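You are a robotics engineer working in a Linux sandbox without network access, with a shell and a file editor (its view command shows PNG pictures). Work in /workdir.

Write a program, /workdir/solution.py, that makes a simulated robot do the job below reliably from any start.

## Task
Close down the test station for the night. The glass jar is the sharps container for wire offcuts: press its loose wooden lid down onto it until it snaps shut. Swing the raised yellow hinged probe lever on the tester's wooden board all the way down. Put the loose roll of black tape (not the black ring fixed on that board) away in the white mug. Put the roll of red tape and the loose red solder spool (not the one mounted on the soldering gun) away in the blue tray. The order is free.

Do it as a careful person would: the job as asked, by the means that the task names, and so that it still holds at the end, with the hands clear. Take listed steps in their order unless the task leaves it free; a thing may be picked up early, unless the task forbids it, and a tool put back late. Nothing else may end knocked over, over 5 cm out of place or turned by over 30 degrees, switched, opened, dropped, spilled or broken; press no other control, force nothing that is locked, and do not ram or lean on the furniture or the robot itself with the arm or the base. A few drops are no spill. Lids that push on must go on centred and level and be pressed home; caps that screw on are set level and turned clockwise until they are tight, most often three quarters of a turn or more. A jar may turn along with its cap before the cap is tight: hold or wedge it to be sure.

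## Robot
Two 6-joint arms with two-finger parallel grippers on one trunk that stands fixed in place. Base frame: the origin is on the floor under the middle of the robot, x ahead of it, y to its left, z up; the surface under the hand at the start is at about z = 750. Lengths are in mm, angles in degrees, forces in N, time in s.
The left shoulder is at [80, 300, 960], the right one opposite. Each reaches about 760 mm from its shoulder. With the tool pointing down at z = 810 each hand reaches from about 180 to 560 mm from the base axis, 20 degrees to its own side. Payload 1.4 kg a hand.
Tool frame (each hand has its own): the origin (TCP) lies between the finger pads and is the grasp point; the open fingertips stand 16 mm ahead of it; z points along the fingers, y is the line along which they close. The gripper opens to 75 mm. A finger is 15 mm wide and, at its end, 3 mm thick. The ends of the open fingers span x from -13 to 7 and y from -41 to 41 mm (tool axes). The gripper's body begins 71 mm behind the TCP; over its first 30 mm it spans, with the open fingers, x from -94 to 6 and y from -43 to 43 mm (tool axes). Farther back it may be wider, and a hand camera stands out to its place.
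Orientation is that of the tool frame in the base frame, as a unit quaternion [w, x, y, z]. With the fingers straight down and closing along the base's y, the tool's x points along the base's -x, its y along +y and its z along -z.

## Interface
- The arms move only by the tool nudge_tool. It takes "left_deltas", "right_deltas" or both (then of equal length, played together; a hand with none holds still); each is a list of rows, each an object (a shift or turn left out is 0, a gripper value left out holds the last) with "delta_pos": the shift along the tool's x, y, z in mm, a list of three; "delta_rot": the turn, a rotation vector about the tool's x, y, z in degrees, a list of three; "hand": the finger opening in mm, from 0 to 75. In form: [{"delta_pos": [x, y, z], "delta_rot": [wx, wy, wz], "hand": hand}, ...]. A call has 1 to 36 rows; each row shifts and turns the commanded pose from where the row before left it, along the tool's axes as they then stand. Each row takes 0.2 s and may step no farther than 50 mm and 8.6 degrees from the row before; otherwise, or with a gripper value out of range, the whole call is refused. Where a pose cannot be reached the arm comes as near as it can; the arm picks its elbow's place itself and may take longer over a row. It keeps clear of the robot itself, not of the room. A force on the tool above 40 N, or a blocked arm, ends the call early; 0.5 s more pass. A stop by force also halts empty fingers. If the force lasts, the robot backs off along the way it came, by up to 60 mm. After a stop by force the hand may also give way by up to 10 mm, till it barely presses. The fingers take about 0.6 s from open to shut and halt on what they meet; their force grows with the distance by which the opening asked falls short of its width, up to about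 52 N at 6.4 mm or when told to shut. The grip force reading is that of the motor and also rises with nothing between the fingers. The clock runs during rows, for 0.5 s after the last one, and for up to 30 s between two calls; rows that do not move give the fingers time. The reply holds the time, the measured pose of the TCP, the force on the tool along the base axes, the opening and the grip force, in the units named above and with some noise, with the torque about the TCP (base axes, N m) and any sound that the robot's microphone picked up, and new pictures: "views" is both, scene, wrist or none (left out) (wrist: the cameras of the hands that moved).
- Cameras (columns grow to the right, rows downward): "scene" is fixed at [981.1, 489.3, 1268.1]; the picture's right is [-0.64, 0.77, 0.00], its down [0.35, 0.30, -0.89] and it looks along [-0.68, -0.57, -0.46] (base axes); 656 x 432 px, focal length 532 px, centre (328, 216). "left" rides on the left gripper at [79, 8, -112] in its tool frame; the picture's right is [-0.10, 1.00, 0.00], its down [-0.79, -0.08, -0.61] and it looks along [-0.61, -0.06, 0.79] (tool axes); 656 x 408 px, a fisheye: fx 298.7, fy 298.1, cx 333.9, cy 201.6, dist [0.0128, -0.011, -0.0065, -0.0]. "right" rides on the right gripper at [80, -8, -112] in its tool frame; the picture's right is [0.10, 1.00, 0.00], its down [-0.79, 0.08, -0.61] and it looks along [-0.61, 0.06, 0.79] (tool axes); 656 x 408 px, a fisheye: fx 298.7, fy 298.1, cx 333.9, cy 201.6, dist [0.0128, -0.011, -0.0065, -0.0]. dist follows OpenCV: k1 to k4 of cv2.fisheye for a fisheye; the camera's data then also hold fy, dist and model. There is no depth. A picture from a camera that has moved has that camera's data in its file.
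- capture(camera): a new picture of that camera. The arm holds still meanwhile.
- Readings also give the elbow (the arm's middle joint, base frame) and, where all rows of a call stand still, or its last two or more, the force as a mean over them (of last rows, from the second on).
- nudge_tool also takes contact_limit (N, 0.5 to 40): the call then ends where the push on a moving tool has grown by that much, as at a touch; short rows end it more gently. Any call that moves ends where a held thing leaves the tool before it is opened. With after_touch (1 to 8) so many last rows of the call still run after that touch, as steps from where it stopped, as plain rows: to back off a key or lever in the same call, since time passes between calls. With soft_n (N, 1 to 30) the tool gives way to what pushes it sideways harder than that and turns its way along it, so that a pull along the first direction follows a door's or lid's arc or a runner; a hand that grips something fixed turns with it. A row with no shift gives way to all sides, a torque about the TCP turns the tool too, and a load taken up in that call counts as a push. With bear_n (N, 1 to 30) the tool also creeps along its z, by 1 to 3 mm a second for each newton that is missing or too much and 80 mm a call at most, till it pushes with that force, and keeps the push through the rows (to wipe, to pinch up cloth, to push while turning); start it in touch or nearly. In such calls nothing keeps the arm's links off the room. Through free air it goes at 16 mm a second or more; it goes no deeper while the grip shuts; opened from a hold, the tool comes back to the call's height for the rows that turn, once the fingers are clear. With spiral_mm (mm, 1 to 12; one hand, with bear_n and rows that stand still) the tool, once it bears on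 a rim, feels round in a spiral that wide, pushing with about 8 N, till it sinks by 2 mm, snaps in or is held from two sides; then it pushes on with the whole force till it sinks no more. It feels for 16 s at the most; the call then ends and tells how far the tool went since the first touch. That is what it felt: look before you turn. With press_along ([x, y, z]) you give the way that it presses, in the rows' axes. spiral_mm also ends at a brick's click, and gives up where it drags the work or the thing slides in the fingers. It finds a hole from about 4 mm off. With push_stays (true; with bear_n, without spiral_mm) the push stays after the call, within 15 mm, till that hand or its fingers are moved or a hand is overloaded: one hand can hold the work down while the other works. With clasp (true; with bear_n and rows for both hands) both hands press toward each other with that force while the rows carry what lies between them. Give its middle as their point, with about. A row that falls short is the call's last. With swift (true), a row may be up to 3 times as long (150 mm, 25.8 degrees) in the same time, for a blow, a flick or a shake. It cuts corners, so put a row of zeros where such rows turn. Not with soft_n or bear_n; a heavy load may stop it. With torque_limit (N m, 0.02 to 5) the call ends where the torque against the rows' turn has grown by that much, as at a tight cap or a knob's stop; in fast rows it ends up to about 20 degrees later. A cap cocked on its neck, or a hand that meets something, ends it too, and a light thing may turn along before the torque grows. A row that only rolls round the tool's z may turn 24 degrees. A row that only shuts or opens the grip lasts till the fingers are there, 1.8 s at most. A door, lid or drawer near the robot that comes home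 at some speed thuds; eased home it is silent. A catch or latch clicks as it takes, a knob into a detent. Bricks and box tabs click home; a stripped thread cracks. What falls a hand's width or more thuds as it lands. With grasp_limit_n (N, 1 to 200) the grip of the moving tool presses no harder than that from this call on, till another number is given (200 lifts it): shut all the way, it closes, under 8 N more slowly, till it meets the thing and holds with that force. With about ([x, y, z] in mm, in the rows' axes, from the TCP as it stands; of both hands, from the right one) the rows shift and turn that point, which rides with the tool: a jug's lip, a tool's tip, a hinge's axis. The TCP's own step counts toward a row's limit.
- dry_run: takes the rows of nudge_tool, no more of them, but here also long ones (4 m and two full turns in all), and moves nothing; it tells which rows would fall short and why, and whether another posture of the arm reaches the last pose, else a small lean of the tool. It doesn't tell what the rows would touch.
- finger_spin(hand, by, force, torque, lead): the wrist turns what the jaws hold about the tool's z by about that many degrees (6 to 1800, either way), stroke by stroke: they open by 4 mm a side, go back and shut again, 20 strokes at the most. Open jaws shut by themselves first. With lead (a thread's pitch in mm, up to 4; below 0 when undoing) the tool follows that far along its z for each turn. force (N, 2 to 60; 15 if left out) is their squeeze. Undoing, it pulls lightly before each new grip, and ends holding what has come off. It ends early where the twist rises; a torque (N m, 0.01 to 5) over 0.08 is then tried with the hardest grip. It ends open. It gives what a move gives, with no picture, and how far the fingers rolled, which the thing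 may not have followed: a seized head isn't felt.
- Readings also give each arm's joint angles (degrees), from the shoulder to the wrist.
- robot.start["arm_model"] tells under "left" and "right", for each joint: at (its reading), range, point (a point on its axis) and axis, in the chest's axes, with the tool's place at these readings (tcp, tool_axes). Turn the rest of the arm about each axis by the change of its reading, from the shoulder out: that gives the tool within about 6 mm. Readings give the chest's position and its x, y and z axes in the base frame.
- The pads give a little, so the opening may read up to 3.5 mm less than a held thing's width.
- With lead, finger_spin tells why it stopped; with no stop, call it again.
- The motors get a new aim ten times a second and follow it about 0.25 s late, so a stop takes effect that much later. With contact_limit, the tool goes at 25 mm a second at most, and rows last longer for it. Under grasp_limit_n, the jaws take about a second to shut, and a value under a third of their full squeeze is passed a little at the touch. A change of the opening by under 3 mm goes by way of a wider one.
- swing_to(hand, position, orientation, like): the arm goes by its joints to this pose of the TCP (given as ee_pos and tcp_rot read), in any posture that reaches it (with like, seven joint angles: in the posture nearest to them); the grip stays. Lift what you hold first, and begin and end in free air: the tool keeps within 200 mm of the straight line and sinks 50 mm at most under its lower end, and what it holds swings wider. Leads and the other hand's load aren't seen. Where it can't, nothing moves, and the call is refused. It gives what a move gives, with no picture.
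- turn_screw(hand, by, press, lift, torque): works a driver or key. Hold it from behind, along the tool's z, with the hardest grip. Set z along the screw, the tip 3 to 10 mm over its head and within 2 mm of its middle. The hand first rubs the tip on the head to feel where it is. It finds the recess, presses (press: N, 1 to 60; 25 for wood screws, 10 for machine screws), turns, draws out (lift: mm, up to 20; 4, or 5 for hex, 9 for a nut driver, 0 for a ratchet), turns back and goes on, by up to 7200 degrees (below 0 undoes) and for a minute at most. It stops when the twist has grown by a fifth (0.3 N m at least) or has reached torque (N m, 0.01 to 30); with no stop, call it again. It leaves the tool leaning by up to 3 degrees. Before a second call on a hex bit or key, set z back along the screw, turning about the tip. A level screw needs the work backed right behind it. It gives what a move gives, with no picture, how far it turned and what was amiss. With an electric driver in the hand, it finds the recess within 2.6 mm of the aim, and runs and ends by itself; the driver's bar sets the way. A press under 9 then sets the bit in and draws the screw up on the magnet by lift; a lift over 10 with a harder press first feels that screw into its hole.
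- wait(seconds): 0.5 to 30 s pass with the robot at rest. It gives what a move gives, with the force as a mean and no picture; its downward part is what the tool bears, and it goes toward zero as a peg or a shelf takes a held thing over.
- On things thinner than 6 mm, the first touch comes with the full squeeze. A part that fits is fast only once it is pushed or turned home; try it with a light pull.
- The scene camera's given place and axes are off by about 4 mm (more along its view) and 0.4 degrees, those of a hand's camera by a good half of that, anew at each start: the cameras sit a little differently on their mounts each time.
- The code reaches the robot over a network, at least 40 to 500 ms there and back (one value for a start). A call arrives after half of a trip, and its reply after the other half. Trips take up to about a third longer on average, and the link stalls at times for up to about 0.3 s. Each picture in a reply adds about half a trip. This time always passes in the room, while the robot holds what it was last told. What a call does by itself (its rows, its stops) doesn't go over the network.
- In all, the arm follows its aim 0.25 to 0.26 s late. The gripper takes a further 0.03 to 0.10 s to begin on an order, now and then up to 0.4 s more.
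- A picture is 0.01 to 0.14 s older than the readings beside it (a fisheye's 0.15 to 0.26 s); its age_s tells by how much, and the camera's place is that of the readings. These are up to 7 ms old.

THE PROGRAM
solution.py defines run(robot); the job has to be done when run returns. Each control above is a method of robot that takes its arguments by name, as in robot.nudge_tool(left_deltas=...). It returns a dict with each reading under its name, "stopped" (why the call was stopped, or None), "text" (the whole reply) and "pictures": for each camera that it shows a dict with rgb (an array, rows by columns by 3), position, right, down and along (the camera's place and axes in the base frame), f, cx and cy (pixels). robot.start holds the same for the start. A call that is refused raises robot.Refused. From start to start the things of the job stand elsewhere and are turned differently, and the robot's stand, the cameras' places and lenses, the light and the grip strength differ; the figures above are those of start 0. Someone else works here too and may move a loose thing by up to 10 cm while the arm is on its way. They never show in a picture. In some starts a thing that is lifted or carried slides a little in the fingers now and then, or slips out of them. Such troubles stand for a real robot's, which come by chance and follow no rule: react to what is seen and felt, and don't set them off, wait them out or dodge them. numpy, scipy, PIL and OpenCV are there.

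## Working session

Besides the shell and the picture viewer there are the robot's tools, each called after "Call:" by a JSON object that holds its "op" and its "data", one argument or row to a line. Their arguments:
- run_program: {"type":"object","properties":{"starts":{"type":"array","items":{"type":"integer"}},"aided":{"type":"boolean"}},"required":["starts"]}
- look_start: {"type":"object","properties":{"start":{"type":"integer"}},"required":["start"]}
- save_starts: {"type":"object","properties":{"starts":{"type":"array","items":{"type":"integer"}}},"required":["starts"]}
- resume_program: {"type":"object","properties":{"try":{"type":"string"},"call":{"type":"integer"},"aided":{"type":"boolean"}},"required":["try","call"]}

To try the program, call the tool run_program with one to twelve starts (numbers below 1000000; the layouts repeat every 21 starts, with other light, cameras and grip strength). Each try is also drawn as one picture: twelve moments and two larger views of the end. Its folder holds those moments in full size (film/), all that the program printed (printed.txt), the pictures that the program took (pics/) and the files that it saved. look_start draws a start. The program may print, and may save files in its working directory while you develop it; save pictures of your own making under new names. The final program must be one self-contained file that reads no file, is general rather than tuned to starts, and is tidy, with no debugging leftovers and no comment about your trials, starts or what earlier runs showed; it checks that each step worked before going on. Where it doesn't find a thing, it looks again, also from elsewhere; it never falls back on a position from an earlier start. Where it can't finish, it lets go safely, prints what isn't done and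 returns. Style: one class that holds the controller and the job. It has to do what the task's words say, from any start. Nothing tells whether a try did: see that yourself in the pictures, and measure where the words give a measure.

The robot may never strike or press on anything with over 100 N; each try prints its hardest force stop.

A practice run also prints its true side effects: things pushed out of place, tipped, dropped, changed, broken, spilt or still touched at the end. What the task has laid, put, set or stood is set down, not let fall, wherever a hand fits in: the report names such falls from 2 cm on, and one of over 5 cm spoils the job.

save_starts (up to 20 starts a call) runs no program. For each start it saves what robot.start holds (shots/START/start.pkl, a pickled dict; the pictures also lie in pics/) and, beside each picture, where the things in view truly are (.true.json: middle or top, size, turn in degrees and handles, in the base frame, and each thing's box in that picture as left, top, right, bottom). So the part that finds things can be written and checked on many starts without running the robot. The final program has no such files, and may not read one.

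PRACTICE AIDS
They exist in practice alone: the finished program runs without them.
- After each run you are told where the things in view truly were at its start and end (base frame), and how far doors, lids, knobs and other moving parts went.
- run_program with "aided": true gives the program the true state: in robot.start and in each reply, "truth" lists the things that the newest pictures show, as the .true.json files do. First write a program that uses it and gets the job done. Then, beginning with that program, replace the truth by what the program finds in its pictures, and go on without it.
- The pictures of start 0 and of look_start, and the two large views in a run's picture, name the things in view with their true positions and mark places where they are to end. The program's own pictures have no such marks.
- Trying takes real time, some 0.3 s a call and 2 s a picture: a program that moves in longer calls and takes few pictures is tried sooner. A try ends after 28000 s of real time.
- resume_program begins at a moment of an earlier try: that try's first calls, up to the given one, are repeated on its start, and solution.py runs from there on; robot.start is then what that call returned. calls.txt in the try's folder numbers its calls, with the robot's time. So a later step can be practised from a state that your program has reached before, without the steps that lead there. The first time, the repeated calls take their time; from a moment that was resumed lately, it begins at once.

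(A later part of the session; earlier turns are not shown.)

```bash
cd /workdir/dev; cat p3.py
```

```text
# ---------------------------------------------------------------------------- the job

WORK_AREA = np.array([450.0, 0.0, TABLE]), 420.0  # middle and radius of the table within reach
# Where a hand goes to look over the table: x, y toward its own side, z, heading inward, tilt.
LOOKOUTS = ((350, 190, 1040, 15, 16), (330, 90, 990, 25, 0), (480, 170, 1000, 20, 28), (330, 330, 1010, -10, 10))
REST = np.array([300.0, 330.0, 980.0])
TRAVEL_HEIGHT = 925.0
SURE, LIKELY = 0.44, 0.33  # least score of a new find, and of a thing seen again where it was
GRASP_POINT = np.array([-0.5, 0.0, 7.0])  # in the tool frame: on the axis of a held roll or spool
TRAY_FLOOR = 3.5
ATTEMPTS = 5


class Station:
    """Drives the robot and does the job. A step that goes wrong raises RuntimeError and is tried again."""

    def __init__(self, robot):
        self.robot = robot
        self.state = robot.start
        self.aim = {hand: self.pose(hand) for hand in HANDS}  # where each tool is meant to be
        self.told = dict(self.aim)  # the pose that its motors were given for that
        self.sag = {hand: np.zeros(6) for hand in HANDS}
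        self.resting = set()
        self.sounds = []
        self.things = {}  # the latest fit of each thing
        self.held = None
        self.done = set()

    # ------------------------------------------------------------------ moving

    def pose(self, hand):
        w, x, y, z = self.state[hand + '_tcp_rot']
        return np.array(self.state[hand + '_ee_pos'], float), Rotation.from_quat([x, y, z, w]).as_matrix()

    def opening(self, hand):
        return self.state[hand + '_grip_width']

    def nudge(self, hand, rows, **options):
        """Play rows on one arm. If it is stopped, take its pose afresh and raise."""
        for first in range(0, len(rows), 36):
            self.state = self.robot.nudge_tool(**{hand + '_deltas': rows[first:first + 36]}, **options)
            lines = self.state['text'].splitlines()
            self.sounds += [line for line in lines if line.startswith('heard')]
            trouble = self.state['stopped'] or next((line for line in lines if 'out of reach' in line), None)
            if trouble:
                self.aim[hand] = self.told[hand] = self.pose(hand)
                raise RuntimeError(trouble)

    def rows_to(self, hand, position, axes):
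        """Rows that take the commanded pose to a new one."""
        start, start_axes = self.told[hand]
        shift, turn = position - start, rotation_vector(start_axes.T @ axes)
        count = int(max(np.linalg.norm(shift) / 48, np.linalg.norm(turn) / 8.4)) + 1
        self.told[hand] = position, axes
        return [{'delta_pos': (shift @ start_axes @ rot(turn * i / count) / count).tolist(),
                 'delta_rot': (turn / count).tolist()} for i in range(count)]

    def follow(self, hand, poses, step=28.0, press=0.0):
        """Go through poses along straight lines, within the joints' limits and allowing for their
        friction and sag; press adds a downward force. Returns the joints' error at the end."""
        self.resting.discard(hand)
        last, rows = inverse_kinematics(hand, *self.pose(hand)), []
        for pose in poses:
            for position, axes in poses_between(self.aim[hand], pose, step):
                q = np.clip(inverse_kinematics(hand, position, axes), JOINT_MIN, JOINT_MAX)
                lead = JOINT_LAG * np.tanh((q - last) / 0.15) + press_offsets(hand, q, press)
                rows += self.rows_to(hand, *forward_kinematics(hand, q + lead - self.sag[hand])[:2])
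                last = q
            self.aim[hand] = pose
        self.nudge(hand, rows)
        return inverse_kinematics(hand, *self.pose(hand)) - last

    def move(self, hand, position, axes=None, **options):
        return self.follow(hand, [(position, self.aim[hand][1] if axes is None else axes)], **options)

    def settle(self, hand, position, axes=None, step=14.0, within=1.5):
        """Move through free air and correct till the tool is there."""
        for _ in range(4):
            self.sag[hand] += 0.6 * np.clip(self.move(hand, position, axes, step=step), -1.5, 1.5)
            if np.linalg.norm((self.pose(hand)[0] - position) * [1, 1, 0.6]) < within:
                break

    def travel(self, hand, position, axes):
        """Go to a pose over the top of everything on the table, with the other arm out of the way."""
        for other in set(HANDS) - self.resting - {hand}:
            self.rest(other)
        self.cross(hand, position, axes)

    def cross(self, hand, position, axes):
        start, start_axes = self.aim[hand]
        self.follow(hand, [(at_height(start, max(start[2], TRAVEL_HEIGHT)), start_axes),
                           (at_height(position, max(position[2], TRAVEL_HEIGHT)), axes), (position, axes)])

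    def rest(self, hand):
        if hand not in self.resting:
            self.cross(hand, REST * [1, np.sign(SHOULDER[hand][1]), 1], tool_axes(0, 10))
            self.resting.add(hand)

    def grip(self, hand, opening, force=200):
        self.nudge(hand, [{'hand': float(opening)}], grasp_limit_n=force)
        return self.opening(hand)

    def fingertip(self, hand):
        position, axes = self.pose(hand)
        return position + axes @ FINGERTIP

    def bear(self, hand, spot, force):
        """Press down with the fingertips at the height where they are, while going to a spot."""
        tip = at_height(spot, self.fingertip(hand)[2])
        self.move(hand, tip - self.aim[hand][1] @ FINGERTIP, step=2.0, press=force)

    # ------------------------------------------------------------------ seeing

    def view(self, camera):
        picture = self.robot.capture(camera=camera)['pictures'][camera]
        if camera == 'scene':
            return make_view(picture)
        covers = hand_covers(*self.pose(camera), self.opening(camera))
        if self.held:
            shape = SHAPES[self.held.name]
            position, axes = self.held_pose()
            covers.append(position + cylinder(shape.radius, -shape.height / 2, shape.height / 2) @ axes.T)
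        return make_view(picture, covers)

    def look(self, camera):
        """Take a picture and bring the things up to date; returns those seen in it. Each camera and
        posture errs in its own way, so things out of sight are shifted along with those in sight."""
        view, seen = self.view(camera), {}
        for name, shape in SHAPES.items():
            if self.held and name == self.held.name:
                continue
            known = self.things.get(name)
            fits = find_shape(view, shape, *((known.position, 125.0) if known else WORK_AREA))
            fits = [fit for fit in fits
                    if fit.score > (LIKELY if known and distance(fit.position, known.position) < 35 else SURE)]
            if fits:
                seen[name] = fits[0]
        shifts = [(fit.position - self.things[name].position) * [1, 1, 0] for name, fit in seen.items()
                  if name in self.things and distance(fit.position, self.things[name].position) < 40]
        if shifts:
            for fit in self.things.values():
                fit.position = fit.position + np.median(shifts, 0)
        self.things.update(seen)
        return seen

    def survey(self, names):
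        """Look from one place after another till the things are found; tells whether they all are."""
        for (x, y, z, heading, tilt), hand in itertools.product(LOOKOUTS, HANDS[::-1]):
            if all(name in self.things for name in names):
                return True
            side = np.sign(SHOULDER[hand][1])
            self.travel(hand, np.array([x, side * y, z], float), tool_axes(-side * heading, tilt))
            self.look(hand)
            if hand == 'left' and not all(name in self.things for name in names):
                self.rest(hand)
                self.look('scene')
        return all(name in self.things for name in names)

    def locate(self, name):
        if not self.survey([name]):
            raise RuntimeError(f'the {name} is not to be seen')
        return self.things[name]

    def sight(self, hand, name):
        """See a thing with the hand's camera, or else forget where it was."""
        fit = self.look(hand).get(name)
        if fit is None:
            self.things.pop(name, None)
            raise RuntimeError(f'the {name} is not where it was')
        return fit

    def close_in(self, hand, name, axes, goal, backs):
        """Come up along the fingers' line to where goal(fit) wants the tool, looking again from each
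        distance back. Returns the last fit; raises if the thing is being moved."""
        fit = self.things[name]
        for back in backs:
            for _ in range(3):
                expected = goal(fit)
                self.settle(hand, expected - back * axes[:, 2], axes)
                fit = self.sight(hand, name)
                off = np.linalg.norm(goal(fit) - expected)
                if off > 30:
                    raise RuntimeError(f'the {name} has been moved')
                if off < 3 + 0.15 * back:
                    break
        return fit

    # ------------------------------------------------------------------ keeping clear

    def posts(self, without=()):
        """The things as upright cylinders (x, y, radius, top)."""
        posts = []
        for name, fit in self.things.items():
            shape = SHAPES[name]
            if name in without:
                continue
            if name == 'tray':
                posts += [(x, y, 2.0, TABLE + shape.height) for x, y, _ in fit.position + TRAY_RIM @ fit.axes.T]
            elif name == 'lid':
                posts.append((*fit.position[:2], shape.radius, TABLE + (101 if name in self.done else shape.height)))
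            else:
                posts.append((*fit.position[:2], shape.radius, TABLE + shape.height))
        return np.array(posts).reshape(-1, 4)

    def crowding(self, points, posts):
        """A cost for coming near the posts, or where the mug's handle may be."""
        cost = max(0.0, 20 - clearance(points, posts)) ** 2 / 6
        if 'mug' in self.things:
            handle = np.array([[*self.things['mug'].position[:2], 77.0, TABLE + 85]])
            cost += 0.4 * max(0.0, 10 - clearance(points, handle))
        return cost

    def stance(self, hands, heading, point, offset, tilts, stray=0):
        """A hand and tool axes, as near as may be to the heading and the first tilt, that reach a
        point with the offset in the tool frame and can draw back from it."""
        for aside, tilt, hand in itertools.product(sorted(range(-stray, stray + 1, 10), key=abs), tilts, hands):
            axes = tool_axes(heading + aside, tilt)
            position = point - axes @ offset
            if all(reachable(hand, position + shift, axes) for shift in (12 * UP, -60 * axes[:, 2])):
                return hand, axes
        raise RuntimeError('it is out of reach')

    def nearest_hands(self, point):
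        return sorted(HANDS, key=lambda hand: distance(point, SHOULDER[hand]))

    # ------------------------------------------------------------------ the lid

    def lid_slope(self, fits):
        """The level direction toward the lid's low side, and its tilt, from several views of it."""
        normal = np.mean([fit.axes[:, 2] for fit in fits], 0)
        return direction(bearing(normal)), np.degrees(np.arctan2(np.hypot(*normal[:2]), normal[2]))

    def close_lid(self):
        lid = self.locate('lid')
        for hand in HANDS:
            self.rest(hand)
        fits = [lid] + [fit for fit in find_shape(self.view('scene'), SHAPES['lid'], lid.position, 60)[:1]
                        if fit.score > SURE]
        low, tilt = self.lid_slope(fits)
        hands = self.nearest_hands(lid.position)
        if tilt > 6:
            hand, axes = self.stance(hands, bearing(low), lid_edge(lid, low), FINGERTIP, range(20, 42, 3), 40)
            self.grip(hand, 0)
            self.travel(hand, lid_edge(lid, low) - axes @ FINGERTIP - 90 * axes[:, 2], axes)
            fits[0] = self.sight(hand, 'lid')
            self.centre_lid(hand, axes, *self.lid_slope(fits))
            hands = [hand] + hands
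        self.press_lid(hands)

    def centre_lid(self, hand, axes, low, tilt):
        """A lid that hangs askew in the jar's mouth jams when pressed. Tip it level by its high edge,
        then draw it across the rim till it drops in."""
        def goal(fit):
            return lid_edge(fit, low) + HOOK_OVERHANG * -low - axes @ FINGERTIP

        lid = self.close_in(hand, 'lid', axes, goal, (35, 10))
        self.settle(hand, goal(lid) + 5 * UP, step=4.0, within=1.0)
        level = goal(lid) + tilt / 19 * (-6.5 * low - 12 * UP)
        self.follow(hand, [(goal(lid), axes), (level, axes)], step=2.5)
        spot = level + axes @ FINGERTIP
        for _ in range(2):
            self.bear(hand, spot, 4.5)
        start = self.fingertip(hand)
        for drawn in np.arange(2.0, 22.0, 2.0):
            tip = self.fingertip(hand)
            if tip[2] < min(start[2], spot[2] + 2) - 5 or (tip - start) @ low > 10:
                break
            self.bear(hand, spot + drawn * low, 4.5)
        self.move(hand, self.pose(hand)[0] + 30 * UP - 8 * low, step=8.0)

    def press_lid(self, hands):
        """Press on the lid's middle till it snaps."""
        def goal(fit):
            return fit.position + 12.5 * UP - axes @ (FINGERTIP + [5, 0, 0])

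        lid = self.things['lid']
        hand, axes = self.stance(hands[:1], bearing(lid.position - SHOULDER[hands[0]]), lid.position + 20 * UP,
                                 FINGERTIP, range(16, 50, 3))
        self.grip(hand, 0)
        self.travel(hand, goal(lid) - 70 * axes[:, 2], axes)
        lid = self.sight(hand, 'lid')
        if self.lid_slope([lid])[1] > 12:
            raise RuntimeError('the lid is still askew')
        lid = self.close_in(hand, 'lid', axes, goal, [25])
        self.follow(hand, [(goal(lid) + 8 * UP, axes), (goal(lid), axes)], step=5.0)
        for force in (5, 10, 15, 22, 28):
            self.bear(hand, goal(lid) + axes @ FINGERTIP, force)
            if force >= 15 and any('snap' in sound for sound in self.sounds):
                break
        self.bear(hand, goal(lid) + axes @ FINGERTIP, 0)
        self.move(hand, goal(lid) - 80 * axes[:, 2], step=14.0)
        lid = self.sight(hand, 'lid')
        if not any('snap' in sound for sound in self.sounds) or self.lid_slope([lid])[1] > 10:
            raise RuntimeError('the lid has not snapped shut')

    # ------------------------------------------------------------------ the lever

    def lower_lever(self):
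        """Hold the lever by its peg and guide it down along its arc."""
        def peg(fit, angle):
            return fit.position + rot([0, 0, bearing(fit.axes[:, 0])]) @ rot([0, -angle, 0]) @ LEVER_PEG

        def goal(fit):
            return fit.position + fit.axes @ rot([0, -LEVER_RAISED, 0]) @ LEVER_PEG - axes @ hold

        def stance(hands):
            return self.stance(hands, bearing(-lever.axes[:, 0]), peg(lever, LEVER_RAISED), hold, range(14, 42, 3), 20)

        hold = np.array([1.0, 0.0, 6.0])
        lever = self.locate('lever')
        hand, axes = stance(self.nearest_hands(lever.position))
        self.grip(hand, 42)
        self.travel(hand, goal(lever) - 80 * axes[:, 2] + 25 * lever.axes[:, 0], axes)
        lever = self.sight(hand, 'lever')
        hand, axes = stance([hand])
        lever = self.close_in(hand, 'lever', axes, goal, [30])
        start = goal(lever)
        self.settle(hand, start, step=8.0, within=2.0)
        if not 7 < self.grip(hand, 0, force=10) < 24:
            raise RuntimeError('the fingers missed the lever')
        self.follow(hand, [(start + peg(lever, angle) - peg(lever, LEVER_RAISED), axes)
                           for angle in range(90, -7, -5)], step=8.0)
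        self.grip(hand, 36)
        self.move(hand, self.aim[hand][0] + 110 * UP + 20 * lever.axes[:, 0], step=16.0)
        view = self.view(hand)
        down, raised = (fit_shape(view, lever_shape(angle), lever.position, lever.axes, 8.0, 6.0).edges
                        for angle in (0, LEVER_RAISED))
        if down < max(raised, 0.3):
            raise RuntimeError('the lever is not down')

    # ------------------------------------------------------------------ putting things away

    def held_pose(self):
        position, axes = self.pose(self.held.hand)
        return position + axes @ self.held.offset, axes @ self.held.turn

    def grasp_position(self, name, centre, axes):
        """Where the tool takes a thing with that centre: its fingertips just clear of the table."""
        lowest = axes @ (FINGERTIP + [5, 0, 0])
        return at_height(centre - axes @ GRASP_POINT, centre[2] - SHAPES[name].height / 2 + 3 - lowest[2])

    def tray_places(self, name, hand, tilt):
        """(cost, position, axes) of the ways to set a thing down in the tray."""
        tray, shape, posts = self.things['tray'], SHAPES[name], self.posts(without=[name])
        fingers = hand_points(2 * shape.radius + 10)
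        for x, y in itertools.product((-44, 44), (0, -14, 14)):
            centre = tray.position + tray.axes @ [x, y, TRAY_FLOOR + (shape.height - SHAPES['tray'].height) / 2]
            for aside in range(-60, 61, 20):
                axes = tool_axes(bearing(centre - SHOULDER[hand]) + aside, tilt)
                position = self.grasp_position(name, centre, axes)
                if reachable(hand, position, axes) and reachable(hand, position + 55 * UP, axes):
                    points = np.r_[position + fingers @ axes.T, centre + circle(shape.radius, -shape.height / 2, 16)]
                    yield self.crowding(points, posts) + 0.04 * abs(aside) + 0.2 * abs(y), position, axes

    def plan_pick(self, name, into, hands):
        """The hand and tool axes that take a thing with most room, and also reach where it goes."""
        centre, posts, fingers = self.things[name].position, self.posts(without=[name]), hand_points(FULL_OPENING)
        plans = []
        for hand, tilt in itertools.product(hands, range(12, 45, 4)):
            if into == 'tray':
                onward = min((cost for cost, _, _ in self.tray_places(name, hand, tilt)), default=np.inf)
            else:
                onward = 0.04 * distance(self.things[into].position, SHOULDER[hand]) - 0.15 * tilt
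            for aside in range(-75, 76, 15):
                axes = tool_axes(bearing(centre - SHOULDER[hand]) + aside, tilt)
                position = self.grasp_position(name, centre, axes)
                if all(reachable(hand, position + shift, axes) for shift in (0, 45 * UP, -110 * axes[:, 2])):
                    points = np.concatenate([position + (fingers - [0, 0, back]) @ axes.T for back in (0, 20, 45)])
                    cost = self.crowding(points, posts) + onward + 0.3 * tilt + 0.05 * abs(aside)
                    plans.append((cost + 0.02 * distance(centre, SHOULDER[hand]), hand, tilt, axes))
        plans = [plan for plan in plans if np.isfinite(plan[0])]
        if not plans:
            raise RuntimeError(f'the {name} is out of reach')
        return min(plans, key=lambda plan: plan[0])[1:]

    def pick(self, name, into):
        def goal(fit):
            return self.grasp_position(name, fit.position, axes)

        fit = self.locate(name)
        self.locate(into)
        hand, tilt, axes = self.plan_pick(name, into, HANDS)
        self.grip(hand, FULL_OPENING)
        for _ in range(3):
            expected = fit.position.copy()
            self.travel(hand, goal(fit) - 150 * axes[:, 2], axes)
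            fit = self.sight(hand, name)
            before = axes
            hand, tilt, axes = self.plan_pick(name, into, [hand])
            if distance(fit.position, expected) < 40 and np.linalg.norm(rotation_vector(before.T @ axes)) < 20:
                break
        self.move(hand, goal(fit) - 110 * axes[:, 2], axes)
        fit = self.close_in(hand, name, axes, goal, [40])
        self.move(hand, goal(fit), step=7.0)
        if abs(self.grip(hand, 0) - 2 * SHAPES[name].radius + 3) > 8:
            raise RuntimeError(f'the fingers missed the {name}')
        self.held = SimpleNamespace(name=name, hand=hand, tilt=tilt, taken=self.aim[hand], turn=axes.T @ fit.axes,
                                    offset=(fit.position - goal(fit)) @ axes)
        del self.things[name]
        self.move(hand, goal(fit) + 45 * UP, step=12.0)
        self.check_hold()

    def check_hold(self):
        if self.opening(self.held.hand) < 12:
            raise RuntimeError(f'the {self.held.name} has slipped out')

    def carry(self, position, axes):
        """Take the held thing to a pose by the lowest way that is clear, in case it slips."""
        hand, shape, posts = self.held.hand, SHAPES[self.held.name], self.posts()
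        load = self.held.offset + cylinder(shape.radius, -shape.height / 2, shape.height / 2)[::3] @ self.held.turn.T
        points = np.r_[hand_points(2 * shape.radius), load]

        def room(poses):
            return min(clearance(where + points @ how.T, posts) for where, how in poses)

        start, start_axes = self.aim[hand]
        middle, middle_axes = poses_between((start, start_axes), (position, axes), count=2)[0]
        across = direction(bearing(position - start) + 90)
        for rise, swerve in itertools.product(range(0, 140, 10), (0, 15, -15, 30, -30)):
            z = max(start[2], position[2]) + rise
            way = [(at_height(start, z), start_axes), (at_height(middle + swerve * across, z), middle_axes),
                   (at_height(position, z), axes)]
            needed = min(14.0, room(way[:1]), room(way[2:])) - 1
            if room(poses_between(*way[:2], 15) + poses_between(*way[1:], 15)) > max(needed, 4):
                break
        self.follow(hand, way + [(position, axes)], step=20.0)
        self.check_hold()

    def release(self):
        hand = self.held.hand
        self.grip(hand, min(self.opening(hand) + 12, FULL_OPENING))
        self.held = None

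    def put_in_tray(self, name):
        def place():
            places = list(self.tray_places(name, hand, self.held.tilt))
            if not places:
                raise RuntimeError('the tray is out of reach')
            return min(places, key=lambda way: way[0] + 0.05 * distance(way[1], self.aim[hand][0]))[1:]

        self.locate(name)
        self.locate('tray')
        if self.in_tray(name):
            return
        self.pick(name, 'tray')
        hand = self.held.hand
        position, axes = place()
        for _ in range(3):
            self.carry(position + 50 * UP, axes)
            self.sight(hand, 'tray')
            expected = position
            position, axes = place()
            if distance(position, expected) < 20:
                break
        self.settle(hand, position + 32 * UP, axes, within=3.0)
        self.move(hand, position - 3 * UP, step=6.0)
        self.check_hold()
        centre = self.held_pose()[0]
        self.release()
        self.things[name] = SimpleNamespace(position=centre, axes=np.eye(3))
        self.follow(hand, [(position + 40 * UP, axes), (position + 40 * UP - 110 * axes[:, 2], axes)], step=16.0)
        self.sight(hand, name)
        if not self.in_tray(name):
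            raise RuntimeError(f'the {name} is not in the tray')

    def in_tray(self, name):
        tray, thing = self.things['tray'], self.things[name]
        x, y, _ = (thing.position - tray.position) @ tray.axes
        return abs(x) < 72 and abs(y) < 42

    def put_in_mug(self, name):
        """The hand does not fit into the mug: it lets go with its fingertips just over the rim."""
        def stance(mug):
            tilts = range(self.held.tilt, 60, 2)
            return self.stance([hand], bearing(mug.position - SHOULDER[hand]), mouth(mug) + 36 * UP,
                               self.held.offset, tilts)[1]

        def mouth(mug):
            return mug.position + mug.axes[:, 2] * SHAPES['mug'].height / 2

        def goal(mug):
            lowest = axes @ (FINGERTIP + [5, 0, 0])
            return at_height(mouth(mug) - axes @ self.held.offset, mouth(mug)[2] + 2 - lowest[2])

        self.pick(name, 'mug')
        hand = self.held.hand
        mug = self.locate('mug')
        for _ in range(4):
            axes, expected = stance(mug), mouth(mug)
            self.carry(goal(mug) + 28 * UP, axes)
            mug = self.sight(hand, 'mug')
            if distance(mouth(mug), expected) < 12:
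                break
        for height in (20, 10):
            self.see_held()
            self.settle(hand, goal(mug) + height * UP, step=8.0)
            mug = self.sight(hand, 'mug')
        self.move(hand, goal(mug), step=4.0)
        self.check_hold()
        self.release()
        self.follow(hand, [(goal_z, axes) for goal_z in (self.aim[hand][0] + 25 * UP,
                                                         self.aim[hand][0] + 25 * UP - 90 * axes[:, 2])], step=14.0)
        if name in self.look(hand):
            raise RuntimeError(f'the {name} is not in the mug')

    def see_held(self):
        """See how the held thing now lies in the fingers."""
        hand = self.held.hand
        position, axes = self.pose(hand)
        picture = self.robot.capture(camera=hand)['pictures'][hand]
        view = make_view(picture, hand_covers(position, axes, self.opening(hand)))
        fit = fit_shape(view, SHAPES[self.held.name], *self.held_pose(), 4.0, 6.0)
        if fit.edges > LIKELY:
            self.held.offset, self.held.turn = (fit.position - position) @ axes, axes.T @ fit.axes

    # ------------------------------------------------------------------ the whole job

    def recover(self):
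        """After a step went wrong: put back what is held, let go and draw the hands back."""
        if self.held and self.opening(self.held.hand) > 12:
            position, axes = self.held.taken
            self.carry(position + 45 * UP, axes)
            self.move(self.held.hand, position, step=7.0)
            self.release()
        self.held = None
        for hand in set(HANDS) - self.resting:
            if self.opening(hand) > 4:
                self.grip(hand, min(self.opening(hand) + 25, FULL_OPENING))
            position, axes = self.aim[hand]
            if position[2] < TRAVEL_HEIGHT:
                self.follow(hand, [(position + 25 * UP, axes), (position + 25 * UP - 50 * axes[:, 2], axes)], step=14.0)

    def attempt(self, label, step, *arguments):
        try:
            step(*arguments)
            return True
        except (RuntimeError, self.robot.Refused) as trouble:
            print(f'{label}: {trouble}')
            return False

    def close_down(self):
        steps = {'lid': (self.close_lid,), 'lever': (self.lower_lever,),
                 'red tape': (self.put_in_tray, 'red tape'), 'spool': (self.put_in_tray, 'spool'),
                 'black tape': (self.put_in_mug, 'black tape')}
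        self.attempt('survey', self.survey, list(SHAPES))
        for name, step in steps.items():
            for _ in range(ATTEMPTS):
                if self.attempt(name, *step):
                    self.done.add(name)
                    break
                self.attempt('recovery', self.recover)
        for hand in HANDS:
            self.attempt('rest', self.rest, hand)
        undone = [name for name in steps if name not in self.done]
        print('Not done: ' + ', '.join(undone) if undone else 'The test station is closed down.')


def run(robot):
    Station(robot).close_down()
```

```bash
cd /workdir/dev; cat hook.py; cat mk.sh; cat vt.py
```

```text
import pickle, time
np.set_printoptions(precision=1,suppress=True,linewidth=170)
class Dev(Station):
    n=0
    def log(s,*a):
        with open('log.txt','a') as f: print(f"[{s.state['clock']:.0f}]",*a,file=f)
    def __init__(s,robot):
        super().__init__(robot); cap=robot.capture; outer=s
        class R:
            def __getattr__(_,k): return getattr(robot,k)
            def capture(_,camera):
                r=cap(camera=camera); outer.n+=1
                d={'pic':r['pictures'][camera],'cam':camera,'tag':outer.tag,'state':{k:v for k,v in outer.state.items() if k not in('pictures','truth','arm_model')},'truth':r.get('truth',[]),'held':outer.held and dict(vars(outer.held)),'things':{k:dict(vars(v)) for k,v in outer.things.items()}}
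                pickle.dump(d,open(f'snap_{outer.n:03d}_{camera}.pkl','wb')); outer.truth=r.get('truth',[]); return r
        s.robot=R(); s.tag=''
    def nudge(s,hand,rows,**o):
        try: super().nudge(hand,rows,**o)
        finally:
            import sys; f=sys._getframe(1); names=[]
            while f and len(names)<5: names.append(f.f_code.co_name); f=f.f_back
            p,R=s.pose(hand); keys=('clock','_ee_pos','_tcp_rot','_contact_force','_mean force','_ft_torque','_grip_width','_grasp_force','_joint angles','_elbow','chest','joints allow')
            s.log('/'.join(n for n in names[::-1] if n not in('follow','move','attempt','close_down','run','nudge')),hand[0],len(rows),'aim',s.aim[hand][0],'err',p-s.aim[hand][0],'F',np.array(s.state[hand+'_contact_force']),'w',s.opening(hand),[l for l in s.state['text'].split('\n') if not any(k in l.split(':')[0] for k in keys)] or '')
    def look(s,cam):
        seen=super().look(cam); s.log(f'LOOK {s.n}',cam,*[f'{k}{v.position}{v.score:.2f}'+(f' n{100*v.axes[:2,2]}' if k=='lid' else '') for k,v in seen.items()]); return seen
    def attempt(s,label,step,*a):
        s.tag=label; s.log('=====',label); r=super().attempt(label,step,*a); s.log('=====',label,r); return r
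    def plan_pick(s,name,into,hands):
        t=time.process_time(); r=super().plan_pick(name,into,hands); p=s.grasp_position(name,s.things[name].position,r[2])
        s.log('PLAN',r[0],'tilt',r[1],'head %.0f'%bearing(-r[2][:,0]),'clear %.0f'%clearance(p+hand_points(75)@r[2].T,s.posts([name])),'%.1fs'%(time.process_time()-t)); return r
    def see_held(s):
        o=s.held.offset; super().see_held(); s.log('HELD',s.n,o,s.held.offset)
def run(robot):
    Dev(robot).close_down()
#!/bin/bash
cd /workdir/dev; cat p1.py p2.py p3.py "$@" > /workdir/solution.py; python3 -m pyflakes /workdir/solution.py 2>/dev/null; python3 -m py_compile /workdir/solution.py
import sys,pickle,glob,time,numpy as np,cv2
sys.path.insert(0,'/workdir/dev')
exec(open('/workdir/dev/p1.py').read()+open('/workdir/dev/p2.py').read())
from montage import montage
np.set_printoptions(precision=1,suppress=True,linewidth=190)
KEY={'red tape':'red','black tape':'black','spool':'spool','mug':'mug','lid':'lid','tray':'tray','lever':'pivot'}
def pose_of(st,h):
    w,x,y,z=st[h+'_tcp_rot']; return np.array(st[h+'_ee_pos'],float),Rotation.from_quat([x,y,z,w]).as_matrix()
def load(f):
    d=pickle.load(open(f,'rb')); h=d['cam']
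    cov=hand_covers(*pose_of(d['state'],h),d['state'][h+'_grip_width']) if h!='scene' else ()
    d['view']=make_view(d['pic'],cov)
    for t in d.get('truth',[]):
        if t['name']=='insulating tape' and 'T' in d:
            c=np.array(t['centre']); k='red' if np.linalg.norm(c-d['T']['red'])<np.linalg.norm(c-d['T']['black']) else 'black'; d['T'][k]=c
    return d
def draw(view,pic,shape,fit,size=220,label=''):
    P=[outline(view,fit.position+v@fit.axes.T,50)[0] for v,_,_ in shape.edges]; uv=project(view,np.concatenate(P))
    c=(uv.max(0)+uv.min(0))/2; k=size/(np.ptp(uv,axis=0).max()*1.35+6)
    im=cv2.warpAffine(pic['rgb'][...,::-1].copy(),np.array([[k,0,size/2-k*c[0]],[0,k,size/2-k*c[1]]]),(size,size),flags=cv2.INTER_CUBIC)
    for u in (uv-c)*k+size/2: cv2.circle(im,(int(u[0]*16),int(u[1]*16)),14,(0,255,0),-1,cv2.LINE_AA,4)
    cv2.putText(im,label,(2,12),0,.42,(255,255,0),1); return im
def err(name,fit,T):
    e=fit.position-T[KEY[name]]; x=''
    if name=='tray': x=(bearing(fit.axes[:,1])-T['tray_yaw']+90)%180-90
    if name=='lever': x=(bearing(-fit.axes[:,1])-bearing(T['axis'])+180)%360-180
    if name=='lid': n=fit.axes[:,2]; x=np.array([np.degrees(np.arccos(n[2])),(bearing(n)-bearing(T['jar']-T['lid'])+180)%360-180])
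    return e,np.round(x,1) if not isinstance(x,str) else ''
```

```bash
cd /workdir; sed -n '150,400p' runs/016_start21/log.txt | grep -v "^\[[0-9]*\] \(locate\|survey\|recover\)" | cut -c1-230 | awk 'NR>12' ; ls runs/016_start21 | head -30; cat runs/016_start21/printed.txt
```

```text
[219] lower_lever/travel/cross r 12 aim [ 549.2 -257.2  926.2] err [ 1.2 -0.9  2.6] F [ 0.1 -0.2 -0.2] w 41.8 
[219] LOOK 36 right
[219] ===== lever False
[219] ===== recovery
[223] ===== recovery True
[223] ===== red tape
[223] PLAN right tilt 12 head 42 clear 38 0.8s
[225] put_in_tray/pick/grip r 1 aim [ 549.2 -257.2  926.2] err [ 1.  -1.5  2.7] F [ 0.  -0.4 -1.1] w 74.9 
[229] put_in_tray/pick/travel/cross r 19 aim [381.2 -11.9 916.4] err [ 0.9 -1.  -0.1] F [-1.6 -1.5  1.6] w 74.9 
[229] LOOK 37 right red tape[405.4  26.  761. ]0.58 black tape[591.2 153.1 767.3]0.47 spool[505.1 102.1 772.1]0.67 lid[546.3 -41.8 838.5]0.42 n[-3.9 -5. ] tray[ 387.6 -129.9  756.9]0.39
[229] PLAN right tilt 12 head 43 clear 39 0.5s
[232] put_in_tray/pick r 2 aim [387.4   9.  879.2] err [-3.1 -3.2 -4. ] F [-7.3 -7.2 -1.9] w 74.9 
[234] pick/close_in/settle r 6 aim [397.9  19.  810.8] err [-1.4 -2.  -4.1] F [-5.4 -5.6  0.6] w 74.9 
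[235] pick/close_in/settle r 1 aim [397.9  19.  810.8] err [ 1.2 -0.3  1.6] F [-0.4  1.  -0.5] w 74.9 
[236] pick/close_in/settle r 1 aim [397.9  19.  810.8] err [1.9 0.7 0.4] F [0.7 0.5 1.9] w 74.9 
[236] pick/close_in/settle r 1 aim [397.9  19.  810.8] err [ 1.2 -0.2 -0.4] F [-1.8 -1.6  0.3] w 74.9 
[236] LOOK 38 right red tape[402.9  22.7 761.2]0.53 spool[502.4  98.2 772.4]0.67 lid[543.3 -46.1 839. ]0.67 n[-3.4 -5.7]
[240] put_in_tray/pick r 6 aim [401.5  21.4 771.8] err [-1.6 -1.1 -1.3] F [-4.  -2.6  1.7] w 74.9 
[242] put_in_tray/pick/grip r 1 aim [401.5  21.4 771.8] err [-1.5 -1.3 -1.3] F [-3.2 -4.   1.2] w 61.0 
[243] put_in_tray/pick r 4 aim [401.5  21.4 816.8] err [-0.3 -1.  -2.1] F [ 0.7  1.5 -2. ] w 61.0 
[247] put_in_tray/carry r 18 aim [ 416.2 -161.9  816.7] err [-2.1  0.7 -0.8] F [ 0.8  0.8 -0.2] w 58.8 
[247] LOOK 39 right lid[539.6 -49.1 843. ]0.66 n[-4.1 -1.9] tray[ 398.  -149.6  763.7]0.39
[250] put_in_tray/carry r 4 aim [ 429.5 -177.5  821.9] err [-0.5  0.9  0.9] F [-1.6 -0.7 -0.7] w 58.8 
[250] LOOK 40 right lid[542.9 -49.2 841.3]0.69 n[-4.9 -1.6] tray[ 419.9 -169.3  763.2]0.36
[253] put_in_tray/carry r 4 aim [ 451.4 -197.1  821.5] err [-1.6  1.   0.7] F [-7.7 -2.8 -0.5] w 58.8 
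[253] LOOK 41 right lid[545.9 -49.4 839.5]0.53 n[-5.2 -1.6]
[253] ===== red tape False
[253] ===== recovery
[266] ===== recovery True
[266] ===== red tape
[269] LOOK 42 right red tape[422.6  34.7 762.1]0.58 spool[510.4  96.4 774.7]0.66 mug[687.6  12.5 809.7]0.39 lid[554.3 -43.4 840.5]0.64 n[-6.1 -2.4] tray[ 394.7 -134.4  761. ]0.73
[269] PLAN left tilt 12 head -36 clear 31 0.9s
[272] put_in_tray/pick/grip l 1 aim [300. 330. 980.] err [-1.5 -0.3  0.9] F [-0.9 -0.1 -0.4] w 74.9 
[274] pick/travel/rest/cross r 8 aim [ 300. -330.  980.] err [-1.2  1.8 -0.4] F [-2.9  0.9 -2.2] w 74.6 
[277] put_in_tray/pick/travel/cross l 13 aim [395.9  54.2 919.5] err [0.4 3.  0.6] F [ 4.3 -2.4  1.8] w 74.9 
[277] LOOK 43 left red tape[416.1  19.1 759.4]0.64 black tape[596.1 133.5 751.9]0.63 spool[505.4  85.7 764.1]0.66 lid[544.2 -53.8 839.6]0.69 n[0.9 1. ] tray[ 386.7 -144.6  767.4]0.57
[277] PLAN left tilt 12 head -38 clear 24 0.4s
[280] put_in_tray/pick l 2 aim [396.6  34.5 877.6] err [-1.7  2.  -0.8] F [-1.9  1.2  1.1] w 74.9 
[282] pick/close_in/settle l 6 aim [408.   25.4 809.1] err [-1.3  3.2 -0.9] F [ 2.7 -2.   1.6] w 74.9 
[283] pick/close_in/settle l 1 aim [408.   25.4 809.1] err [0.2 0.4 0.3] F [-6.2  4.7  0.2] w 74.9 
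[283] LOOK 44 left red tape[415.3  19.5 761. ]0.59 black tape[596.2 134.5 755.2]0.60 spool[506.   86.2 764.5]0.65 tray[ 384.9 -148.1  767.2]0.49
[286] put_in_tray/pick l 6 aim [413.8  20.7 771.6] err [-1.1  1.5 -0.4] F [-3.3  1.9  1.2] w 74.9 
[288] put_in_tray/pick/grip l 1 aim [413.8  20.7 771.6] err [ 0.2  0.4 -0.3] F [-5.   2.9  2. ] w 60.7 
[290] put_in_tray/pick l 4 aim [413.8  20.7 816.6] err [-0.5  1.2 -1. ] F [ 0.   0.2 -2. ] w 60.7 
[292] put_in_tray/carry l 10 aim [ 350.4 -117.8  825.7] err [-0.1  0.2 -1. ] F [-0.6  2.7 -1.3] w 60.7 
[292] LOOK 45 left lid[544.6 -53.8 839.3]0.65 n[-1.1  1.6] tray[ 382.3 -143.9  770.6]0.42
[295] put_in_tray/settle l 2 aim [ 348.  -113.4  811.3] err [-1.   0.5 -2.9] F [  7.8 -11.9  -1. ] w 60.7 
[296] put_in_tray l 6 aim [ 348.  -113.4  776.3] err [-0.8  0.2  1.3] F [-1.4  2.4  3.1] w 60.7 
[298] put_in_tray/release/grip l 1 aim [ 348.  -113.4  776.3] err [-0.5  0.9  0.5] F [-1.9  2.6  1.2] w 72.7 
[300] put_in_tray l 10 aim [334.9 -94.6 926.9] err [ 1.9  0.6 -0.4] F [ 0.8  0.  -2.7] w 72.7 
[300] LOOK 46 left red tape[ 349.5 -118.2  760.6]0.64 spool[505.2  87.8 762.8]0.65 mug[665.   -0.3 802.1]0.36 lid[541.7 -52.8 840.5]0.61 n[-0.2  2. ] tray[ 381.8 -144.1  770.4]0.56
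[300] ===== red tape True
[300] ===== spool
[300] PLAN left tilt 28 head -25 clear 18 0.8s
[303] put_in_tray/pick/grip l 1 aim [334.9 -94.6 926.9] err [1.6 0.4 0.1] F [-0.7  0.4 -1.9] w 72.7 
[306] put_in_tray/pick/travel/cross l 11 aim [438.2 119.7 901.6] err [ 0.2 -0.6  2.3] F [-0.1 -1.   3. ] w 72.7 
[306] LOOK 47 left red tape[ 352.7 -125.7  759.2]0.57 black tape[599.1 132.5 750.3]0.62 spool[507.1  86.6 763. ]0.65 mug[670.5   1.6 799.1]0.50 tray[ 387.8 -142.5  769.6]0.47
[306] PLAN left tilt 28 head -26 clear 19 0.4s
[309] put_in_tray/pick l 2 aim [457.2 110.4 866.5] err [-3.   0.5 -0.9] F [-4.5  2.1  0.2] w 72.7 
[311] pick/close_in/settle l 6 aim [486.8  96.3 804.7] err [-2.4  0.5 -0.5] F [-5.5  2.5  1.6] w 72.7 
[312] pick/close_in/settle l 1 aim [486.8  96.3 804.7] err [ 1.4 -1.1  1.1] F [-3.4  1.   0.5] w 72.7 
[312] pick/close_in/settle l 1 aim [486.8  96.3 804.7] err [ 1.5 -0.2  0.5] F [ 0.5 -0.8  1.3] w 72.7 
[313] pick/close_in/settle l 1 aim [486.8  96.3 804.7] err [-0.7 -0.6  0.5] F [ 0.3 -0.7 -0.5] w 72.7 
[313] LOOK 48 left black tape[601.5 133.7 752.6]0.43 spool[506.8  85.4 764. ]0.61 tray[ 400.6 -173.1  763.7]0.41
[317] put_in_tray/pick l 6 aim [503.4  87.  770.4] err [-2.5  1.6 -3.1] F [-3.2  1.7  2.7] w 72.7 
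[318] put_in_tray/pick/grip l 1 aim [503.4  87.  770.4] err [-2.   1.4 -2.7] F [-2.3  0.7  1.5] w 52.8 
[320] put_in_tray/pick l 4 aim [503.4  87.  815.4] err [-4.3  3.2 -2.8] F [-0.1  0.1 -3. ] w 44.2 
[321] put_in_tray/carry l 16 aim [501.   84.5 824.6] err [0. 0. 0.] F [-2.7  1.1 -0.2] w 0.0 ['stopped in row 3 (left hand): the held thing left the tool; the commanded pose is now the measured one']
[321] ===== spool False
[321] ===== recovery
[322] ===== recovery True
[322] ===== spool
[328] LOOK 49 right red tape[358.9 -99.3 755.4]0.71 spool[508.5 101.1 774. ]0.66 mug[693.6  16.1 805.6]0.40 lid[557.1 -40.9 838.6]0.62 n[-7.1 -2.8] tray[ 394.5 -133.7  761.3]0.66
[328] PLAN left tilt 28 head -24 clear 23 0.8s
[331] put_in_tray/pick/grip l 1 aim [300. 330. 980.] err [1.7 0.3 2.3] F [-1.2  0.  -0.6] w 74.9 
[334] pick/travel/rest/cross r 8 aim [ 300. -330.  980.] err [-0.9  0.9  1.4] F [1.3 1.  2. ] w 74.6 
[336] put_in_tray/pick/travel/cross l 11 aim [440.7 131.1 912.9] err [ 2.   1.8 -0.5] F [ 2.3 -0.1  1.9] w 74.9 
[336] LOOK 50 left red tape[ 350.4 -125.8  759. ]0.58 black tape[597.4 130.3 750.4]0.63 spool[504.4  88.1 762.7]0.65 mug[669.5  -0.7 798.5]0.52 tray[ 385.4 -143.7  768.9]0.48 lever[ 574.9 -293.6  773.9]0.49
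[336] PLAN left tilt 28 head -25 clear 25 0.4s
[339] put_in_tray/pick l 2 aim [454.5 111.9 866.3] err [ 2.   1.8 -1.1] F [-2.6  1.6  0.9] w 74.9 
[341] pick/close_in/settle l 5 aim [484.1  97.8 804.5] err [ 0.5  2.  -1.8] F [-5.1  2.8  0.9] w 74.9 
[342] pick/close_in/settle l 1 aim [484.1  97.8 804.5] err [ 3.5 -0.4  1.6] F [ 8.  -2.6 -2.7] w 74.9 
[343] pick/close_in/settle l 1 aim [484.1  97.8 804.5] err [ 1.6 -0.1  0.6] F [-0.9  1.3  0.3] w 74.9 
[343] pick/close_in/settle l 1 aim [484.1  97.8 804.5] err [ 0.2 -0.1  0.8] F [ 5.9 -1.5 -1.2] w 74.9 
[343] LOOK 51 left black tape[595.9 131.7 755.8]0.35 spool[504.6  87.9 763.8]0.62 tray[ 398.7 -172.5  764. ]0.42
[346] put_in_tray/pick l 6 aim [501.2  89.5 770.3] err [-3.7  1.9 -2.5] F [-5.   2.9  2.1] w 74.9 
[348] put_in_tray/pick/grip l 1 aim [501.2  89.5 770.3] err [-1.9  0.9 -1.8] F [-2.   1.6  2.3] w 52.3 
[349] put_in_tray/pick l 4 aim [501.2  89.5 815.3] err [-6.4  4.  -7. ] F [ 3.7 -0.9 -5. ] w 52.3 
[353] put_in_tray/carry l 16 aim [ 355.7 -148.4  824.9] err [-5.5  5.5 -5.5] F [ 3.  -3.  -1.7] w 52.3 
[353] LOOK 52 left red tape[ 347.3 -116.   767.3]0.48 lid[543.1 -52.8 839.1]0.58 n[-0.9  2.7] tray[ 392.9 -153.4  767.9]0.41
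[356] put_in_tray/settle l 2 aim [ 348.6 -132.1  810.6] err [ -6.7   7.4 -10.1] F [ 3.3 -8.  -3.7] w 52.3 
[357] put_in_tray/settle l 1 aim [ 348.6 -132.1  810.6] err [-2.8  3.1 -3.5] F [-2.3  4.1 -3.7] w 52.3 
[358] put_in_tray/settle l 1 aim [ 348.6 -132.1  810.6] err [-1.3  0.5 -1.8] F [-1.3  1.1 -3.7] w 52.3 
[359] put_in_tray l 6 aim [ 348.6 -132.1  775.6] err [ 4.2 -9.  19.6] F [-1.3  0.   5.7] w 52.3 
[361] put_in_tray/release/grip l 1 aim [ 348.6 -132.1  775.6] err [ 4.1 -9.4 20.5] F [ 1.3 -2.2 -0.1] w 64.3 
[363] put_in_tray l 10 aim [319.9 -89.1 915.7] err [ 6.3 -6.4 11.9] F [ 3.3 -4.9 -0.4] w 64.3 
[363] LOOK 53 left spool[ 356.8 -150.3  787.3]0.74 mug[664.2   2.  799.1]0.39 lid[542.2 -51.2 838.1]0.71 n[-0.6  1.3] tray[ 385.6 -146.3  767.9]0.47
[363] ===== spool True
[363] ===== black tape
[363] PLAN left tilt 28 head -17 clear 38 0.1s
[367] put_in_mug/pick/grip l 1 aim [319.9 -89.1 915.7] err [ 6.1 -6.5 11.5] F [-0.1  0.2  0.9] w 74.9 
[370] put_in_mug/pick/travel/cross l 14 aim [519.2 161.  899.1] err [ 7.1 -2.1  9. ] F [ 0.4 -1.3  1.2] w 74.9 
[370] LOOK 54 left black tape[594.4 130.8 754.6]0.61 mug[674.6  -0.9 799.5]0.45 lid[547.2 -56.1 838.7]0.66 n[0.8 0.7] lever[ 588.7 -340.1  765.7]0.49
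[370] PLAN left tilt 20 head -33 clear 34 0.1s
[373] put_in_mug/pick l 4 aim [560.3 152.6 868.9] err [ 5.4 -1.9  5.5] F [-11.5   2.4  -1.8] w 74.9 
[375] pick/close_in/settle l 5 aim [580.5 139.7 803.1] err [5.9 1.2 6.2] F [-15.1   3.7  -0.6] w 74.9 
[376] pick/close_in/settle l 1 aim [580.5 139.7 803.1] err [ 4.7 -1.4  3.9] F [ 4.9 -2.  -0.1] w 74.9 
[376] pick/close_in/settle l 1 aim [580.5 139.7 803.1] err [ 2.5 -0.5  1.8] F [ 2.6 -0.3  1.4] w 74.9 
[377] pick/close_in/settle l 1 aim [580.5 139.7 803.1] err [ 0.1 -0.  -0.1] F [0.8 0.7 0.1] w 74.9 
[377] LOOK 55 left black tape[590.  130.2 760. ]0.58 lid[545.8 -51.9 840.6]0.46 n[0.6 1.3]
[380] put_in_mug/pick l 5 aim [587.6 131.8 771. ] err [-2.   0.7 -0.4] F [-8.9  3.6  1.5] w 74.9 
[381] put_in_mug/pick/grip l 1 aim [587.6 131.8 771. ] err [ 0.8 -0.1 -0.3] F [-4.6  1.1  1.3] w 60.0 
[383] put_in_mug/pick l 4 aim [587.6 131.8 816. ] err [0.4 0.7 2.7] F [ 4.4 -1.2 -0.7] w 59.0 
[387] put_in_mug/carry l 16 aim [663.1   6.7 892.3] err [-1.2  0.7  6.2] F [-3.7  2.4 -1.3] w 59.0 
[387] LOOK 56 left mug[670.5  -5.1 801.6]0.46 lever[ 565.9 -359.8  782.2]0.41
[387] HELD 57 [ 1.   0.  11.2] [ 5.1  0.6 19. ]
[390] put_in_mug/settle l 2 aim [658.9   1.1 886.4] err [-3.   0.7 -1.6] F [-5.1  2.8 -2.2] w 59.0 
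[391] put_in_mug/settle l 1 aim [658.9   1.1 886.4] err [0.  0.7 0.2] F [ 0.8 -0.5  1. ] w 59.0 
[391] LOOK 58 left
[391] ===== black tape False
[391] ===== recovery
[402] ===== recovery True
[402] ===== black tape
[409] LOOK 59 right spool[ 363.3 -137.2  782.2]0.57 lid[555.  -42.  839.7]0.61 n[-7.1 -2.3] tray[ 394.8 -133.9  760.8]0.59
[415] LOOK 60 left black tape[601.  125.6 746.9]0.57 spool[ 361.7 -160.4  776.5]0.74 mug[670.7  -0.1 800.6]0.61 tray[ 388.7 -145.1  763.4]0.41 lever[ 574.  -285.   764.8]0.54
[415] PLAN left tilt 28 head -33 clear 35 0.1s
[417] put_in_mug/pick/grip l 1 aim [ 350.  190. 1040.] err [ 2.4 -1.1 -0.1] F [0.4 1.6 0.3] w 74.9 
[420] put_in_mug/pick/travel/cross l 11 aim [538.7 165.9 890.3] err [ 3.1 -3.1  2.3] F [ 2.5 -0.7  2.3] w 74.9 
[420] LOOK 61 left black tape[594.2 124.9 754.6]0.61 spool[ 357.9 -165.   784.7]0.51 mug[673.7  -0.6 800.6]0.55 lid[548.1 -61.5 836.6]0.59 n[1.6 2.4] tray[ 389.8 -150.9  767.5]0.41 lever[ 588.  -364.9  768.3]0.51
[420] PLAN left tilt 24 head -33 clear 37 0.1s
[422] put_in_mug/pick l 2 aim [553.9 151.2 866.1] err [ 2.2 -0.7 -1.3] F [-7.9  2.7 -0.1] w 74.9 
[424] pick/close_in/settle l 6 aim [577.8 135.7 802.1] err [ 0.2 -0.8 -0.6] F [-7.9  1.9  1.1] w 74.9 
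[424] LOOK 62 left black tape[592.1 124.4 759.8]0.60 lid[546.5 -52.5 840.5]0.42 n[0.4 2. ]
[426] put_in_mug/pick l 5 aim [589.4 126.2 770.7] err [ 0.5  1.5 -1. ] F [-13.    4.8   2. ] w 74.9 
[428] put_in_mug/pick/grip l 1 aim [589.4 126.2 770.7] err [ 1.7 -0.1 -0.3] F [1.  0.6 0.4] w 59.3 
[429] put_in_mug/pick l 4 aim [589.4 126.2 815.7] err [ 0.4  0.4 -1.4] F [-3.3  1.2 -4.3] w 59.3 
[433] put_in_mug/carry l 13 aim [665.8   8.  893.5] err [0.7 1.3 1. ] F [-11.    5.6  -0.7] w 59.3 
[433] LOOK 63 left mug[672.1  -7.3 801.8]0.47 lever[ 566.5 -383.1  776.7]0.36
[433] HELD 64 [ 1.4 -0.  11.4] [ 2.5 -0.2  9.1]
[436] put_in_mug/settle l 2 aim [668.3  -3.5 886.7] err [-0.6  0.2 -3. ] F [-10.3   5.3  -1.2] w 59.3 
[436] put_in_mug/settle l 1 aim [668.3  -3.5 886.7] err [ 0.9  1.3 -0.3] F [-16.2   8.4  -1.7] w 59.3 
[437] put_in_mug/settle l 1 aim [668.3  -3.5 886.7] err [ 0.7 -0.2 -0.1] F [ 3.  -1.  -1.2] w 59.3 
[437] LOOK 65 left mug[673.6  -8.1 802.2]0.45 lever[ 561.8 -351.7  779.8]0.36
[437] HELD 66 [ 2.5 -0.2  9.1] [3.5 0.  9.2]
[440] put_in_mug/settle l 2 aim [669.8  -4.4 877. ] err [ 0.3 -0.4  5.3] F [ 0.7 -0.1  1.8] w 59.3 
[441] put_in_mug/settle l 1 aim [669.8  -4.4 877. ] err [-0.7 -0.1 -6.4] F [-11.3   6.6  -0.3] w 59.3 
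[442] put_in_mug/settle l 1 aim [669.8  -4.4 877. ] err [-1.  -0.1 -4.3] F [ 0.  -0.2 -1.8] w 59.3 
[443] put_in_mug/settle l 1 aim [669.8  -4.4 877. ] err [ 0.2  0.2 -0.9] F [-5.   2.7 -1.8] w 59.3 
[443] LOOK 67 left mug[674.   -7.2 802.3]0.41
[446] put_in_mug l 3 aim [667.8  -3.  867.1] err [-0.4  0.   2.8] F [-1.3  2.  -1.5] w 59.3 
[447] put_in_mug/release/grip l 1 aim [667.8  -3.  867.1] err [-0.4 -0.3  3.2] F [ 3.4 -1.2 -1.5] w 71.3 
[449] put_in_mug l 9 aim [604.   27.9 947.5] err [0.4 0.8 8.8] F [ 7.  -2.7  0.5] w 71.3 
[449] LOOK 68 left mug[668.7  -5.8 803.4]0.59 lever[ 573.4 -326.3  772.1]0.48
[449] ===== black tape True
[449] ===== rest
[456] rest/cross l 18 aim [300. 330. 980.] err [ 2.8 -2.1  2.5] F [ 3.1 -0.2  2. ] w 71.3 
[456] ===== rest True
[456] ===== rest
[456] ===== rest True
calls.txt
film
film.png
log.txt
pics
printed.txt
snap_001_right.pkl
snap_002_left.pkl
snap_003_scene.pkl
snap_004_right.pkl
snap_005_right.pkl
snap_006_right.pkl
snap_007_right.pkl
snap_008_right.pkl
snap_009_right.pkl
snap_010_scene.pkl
snap_011_right.pkl
snap_012_right.pkl
snap_013_right.pkl
snap_014_scene.pkl
snap_015_right.pkl
snap_016_right.pkl
snap_017_right.pkl
snap_018_scene.pkl
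snap_019_right.pkl
snap_020_right.pkl
snap_021_right.pkl
snap_022_scene.pkl
snap_023_right.pkl
snap_024_right.pkl
lid: the lid is not where it was
lid: the lid is not where it was
lid: the lid is not where it was
lid: the lid is not where it was
lid: the lid is not where it was
lever: stopped in row 6 (right hand): the held thing left the tool; the commanded pose is now the measured one
lever: the lever is not where it was
lever: the lever is not where it was
lever: the lever is not where it was
lever: the lever is not where it was
red tape: the tray is not where it was
spool: stopped in row 3 (left hand): the held thing left the tool; the commanded pose is now the measured one
black tape: the mug is not where it was
Not done: lid, lever
```

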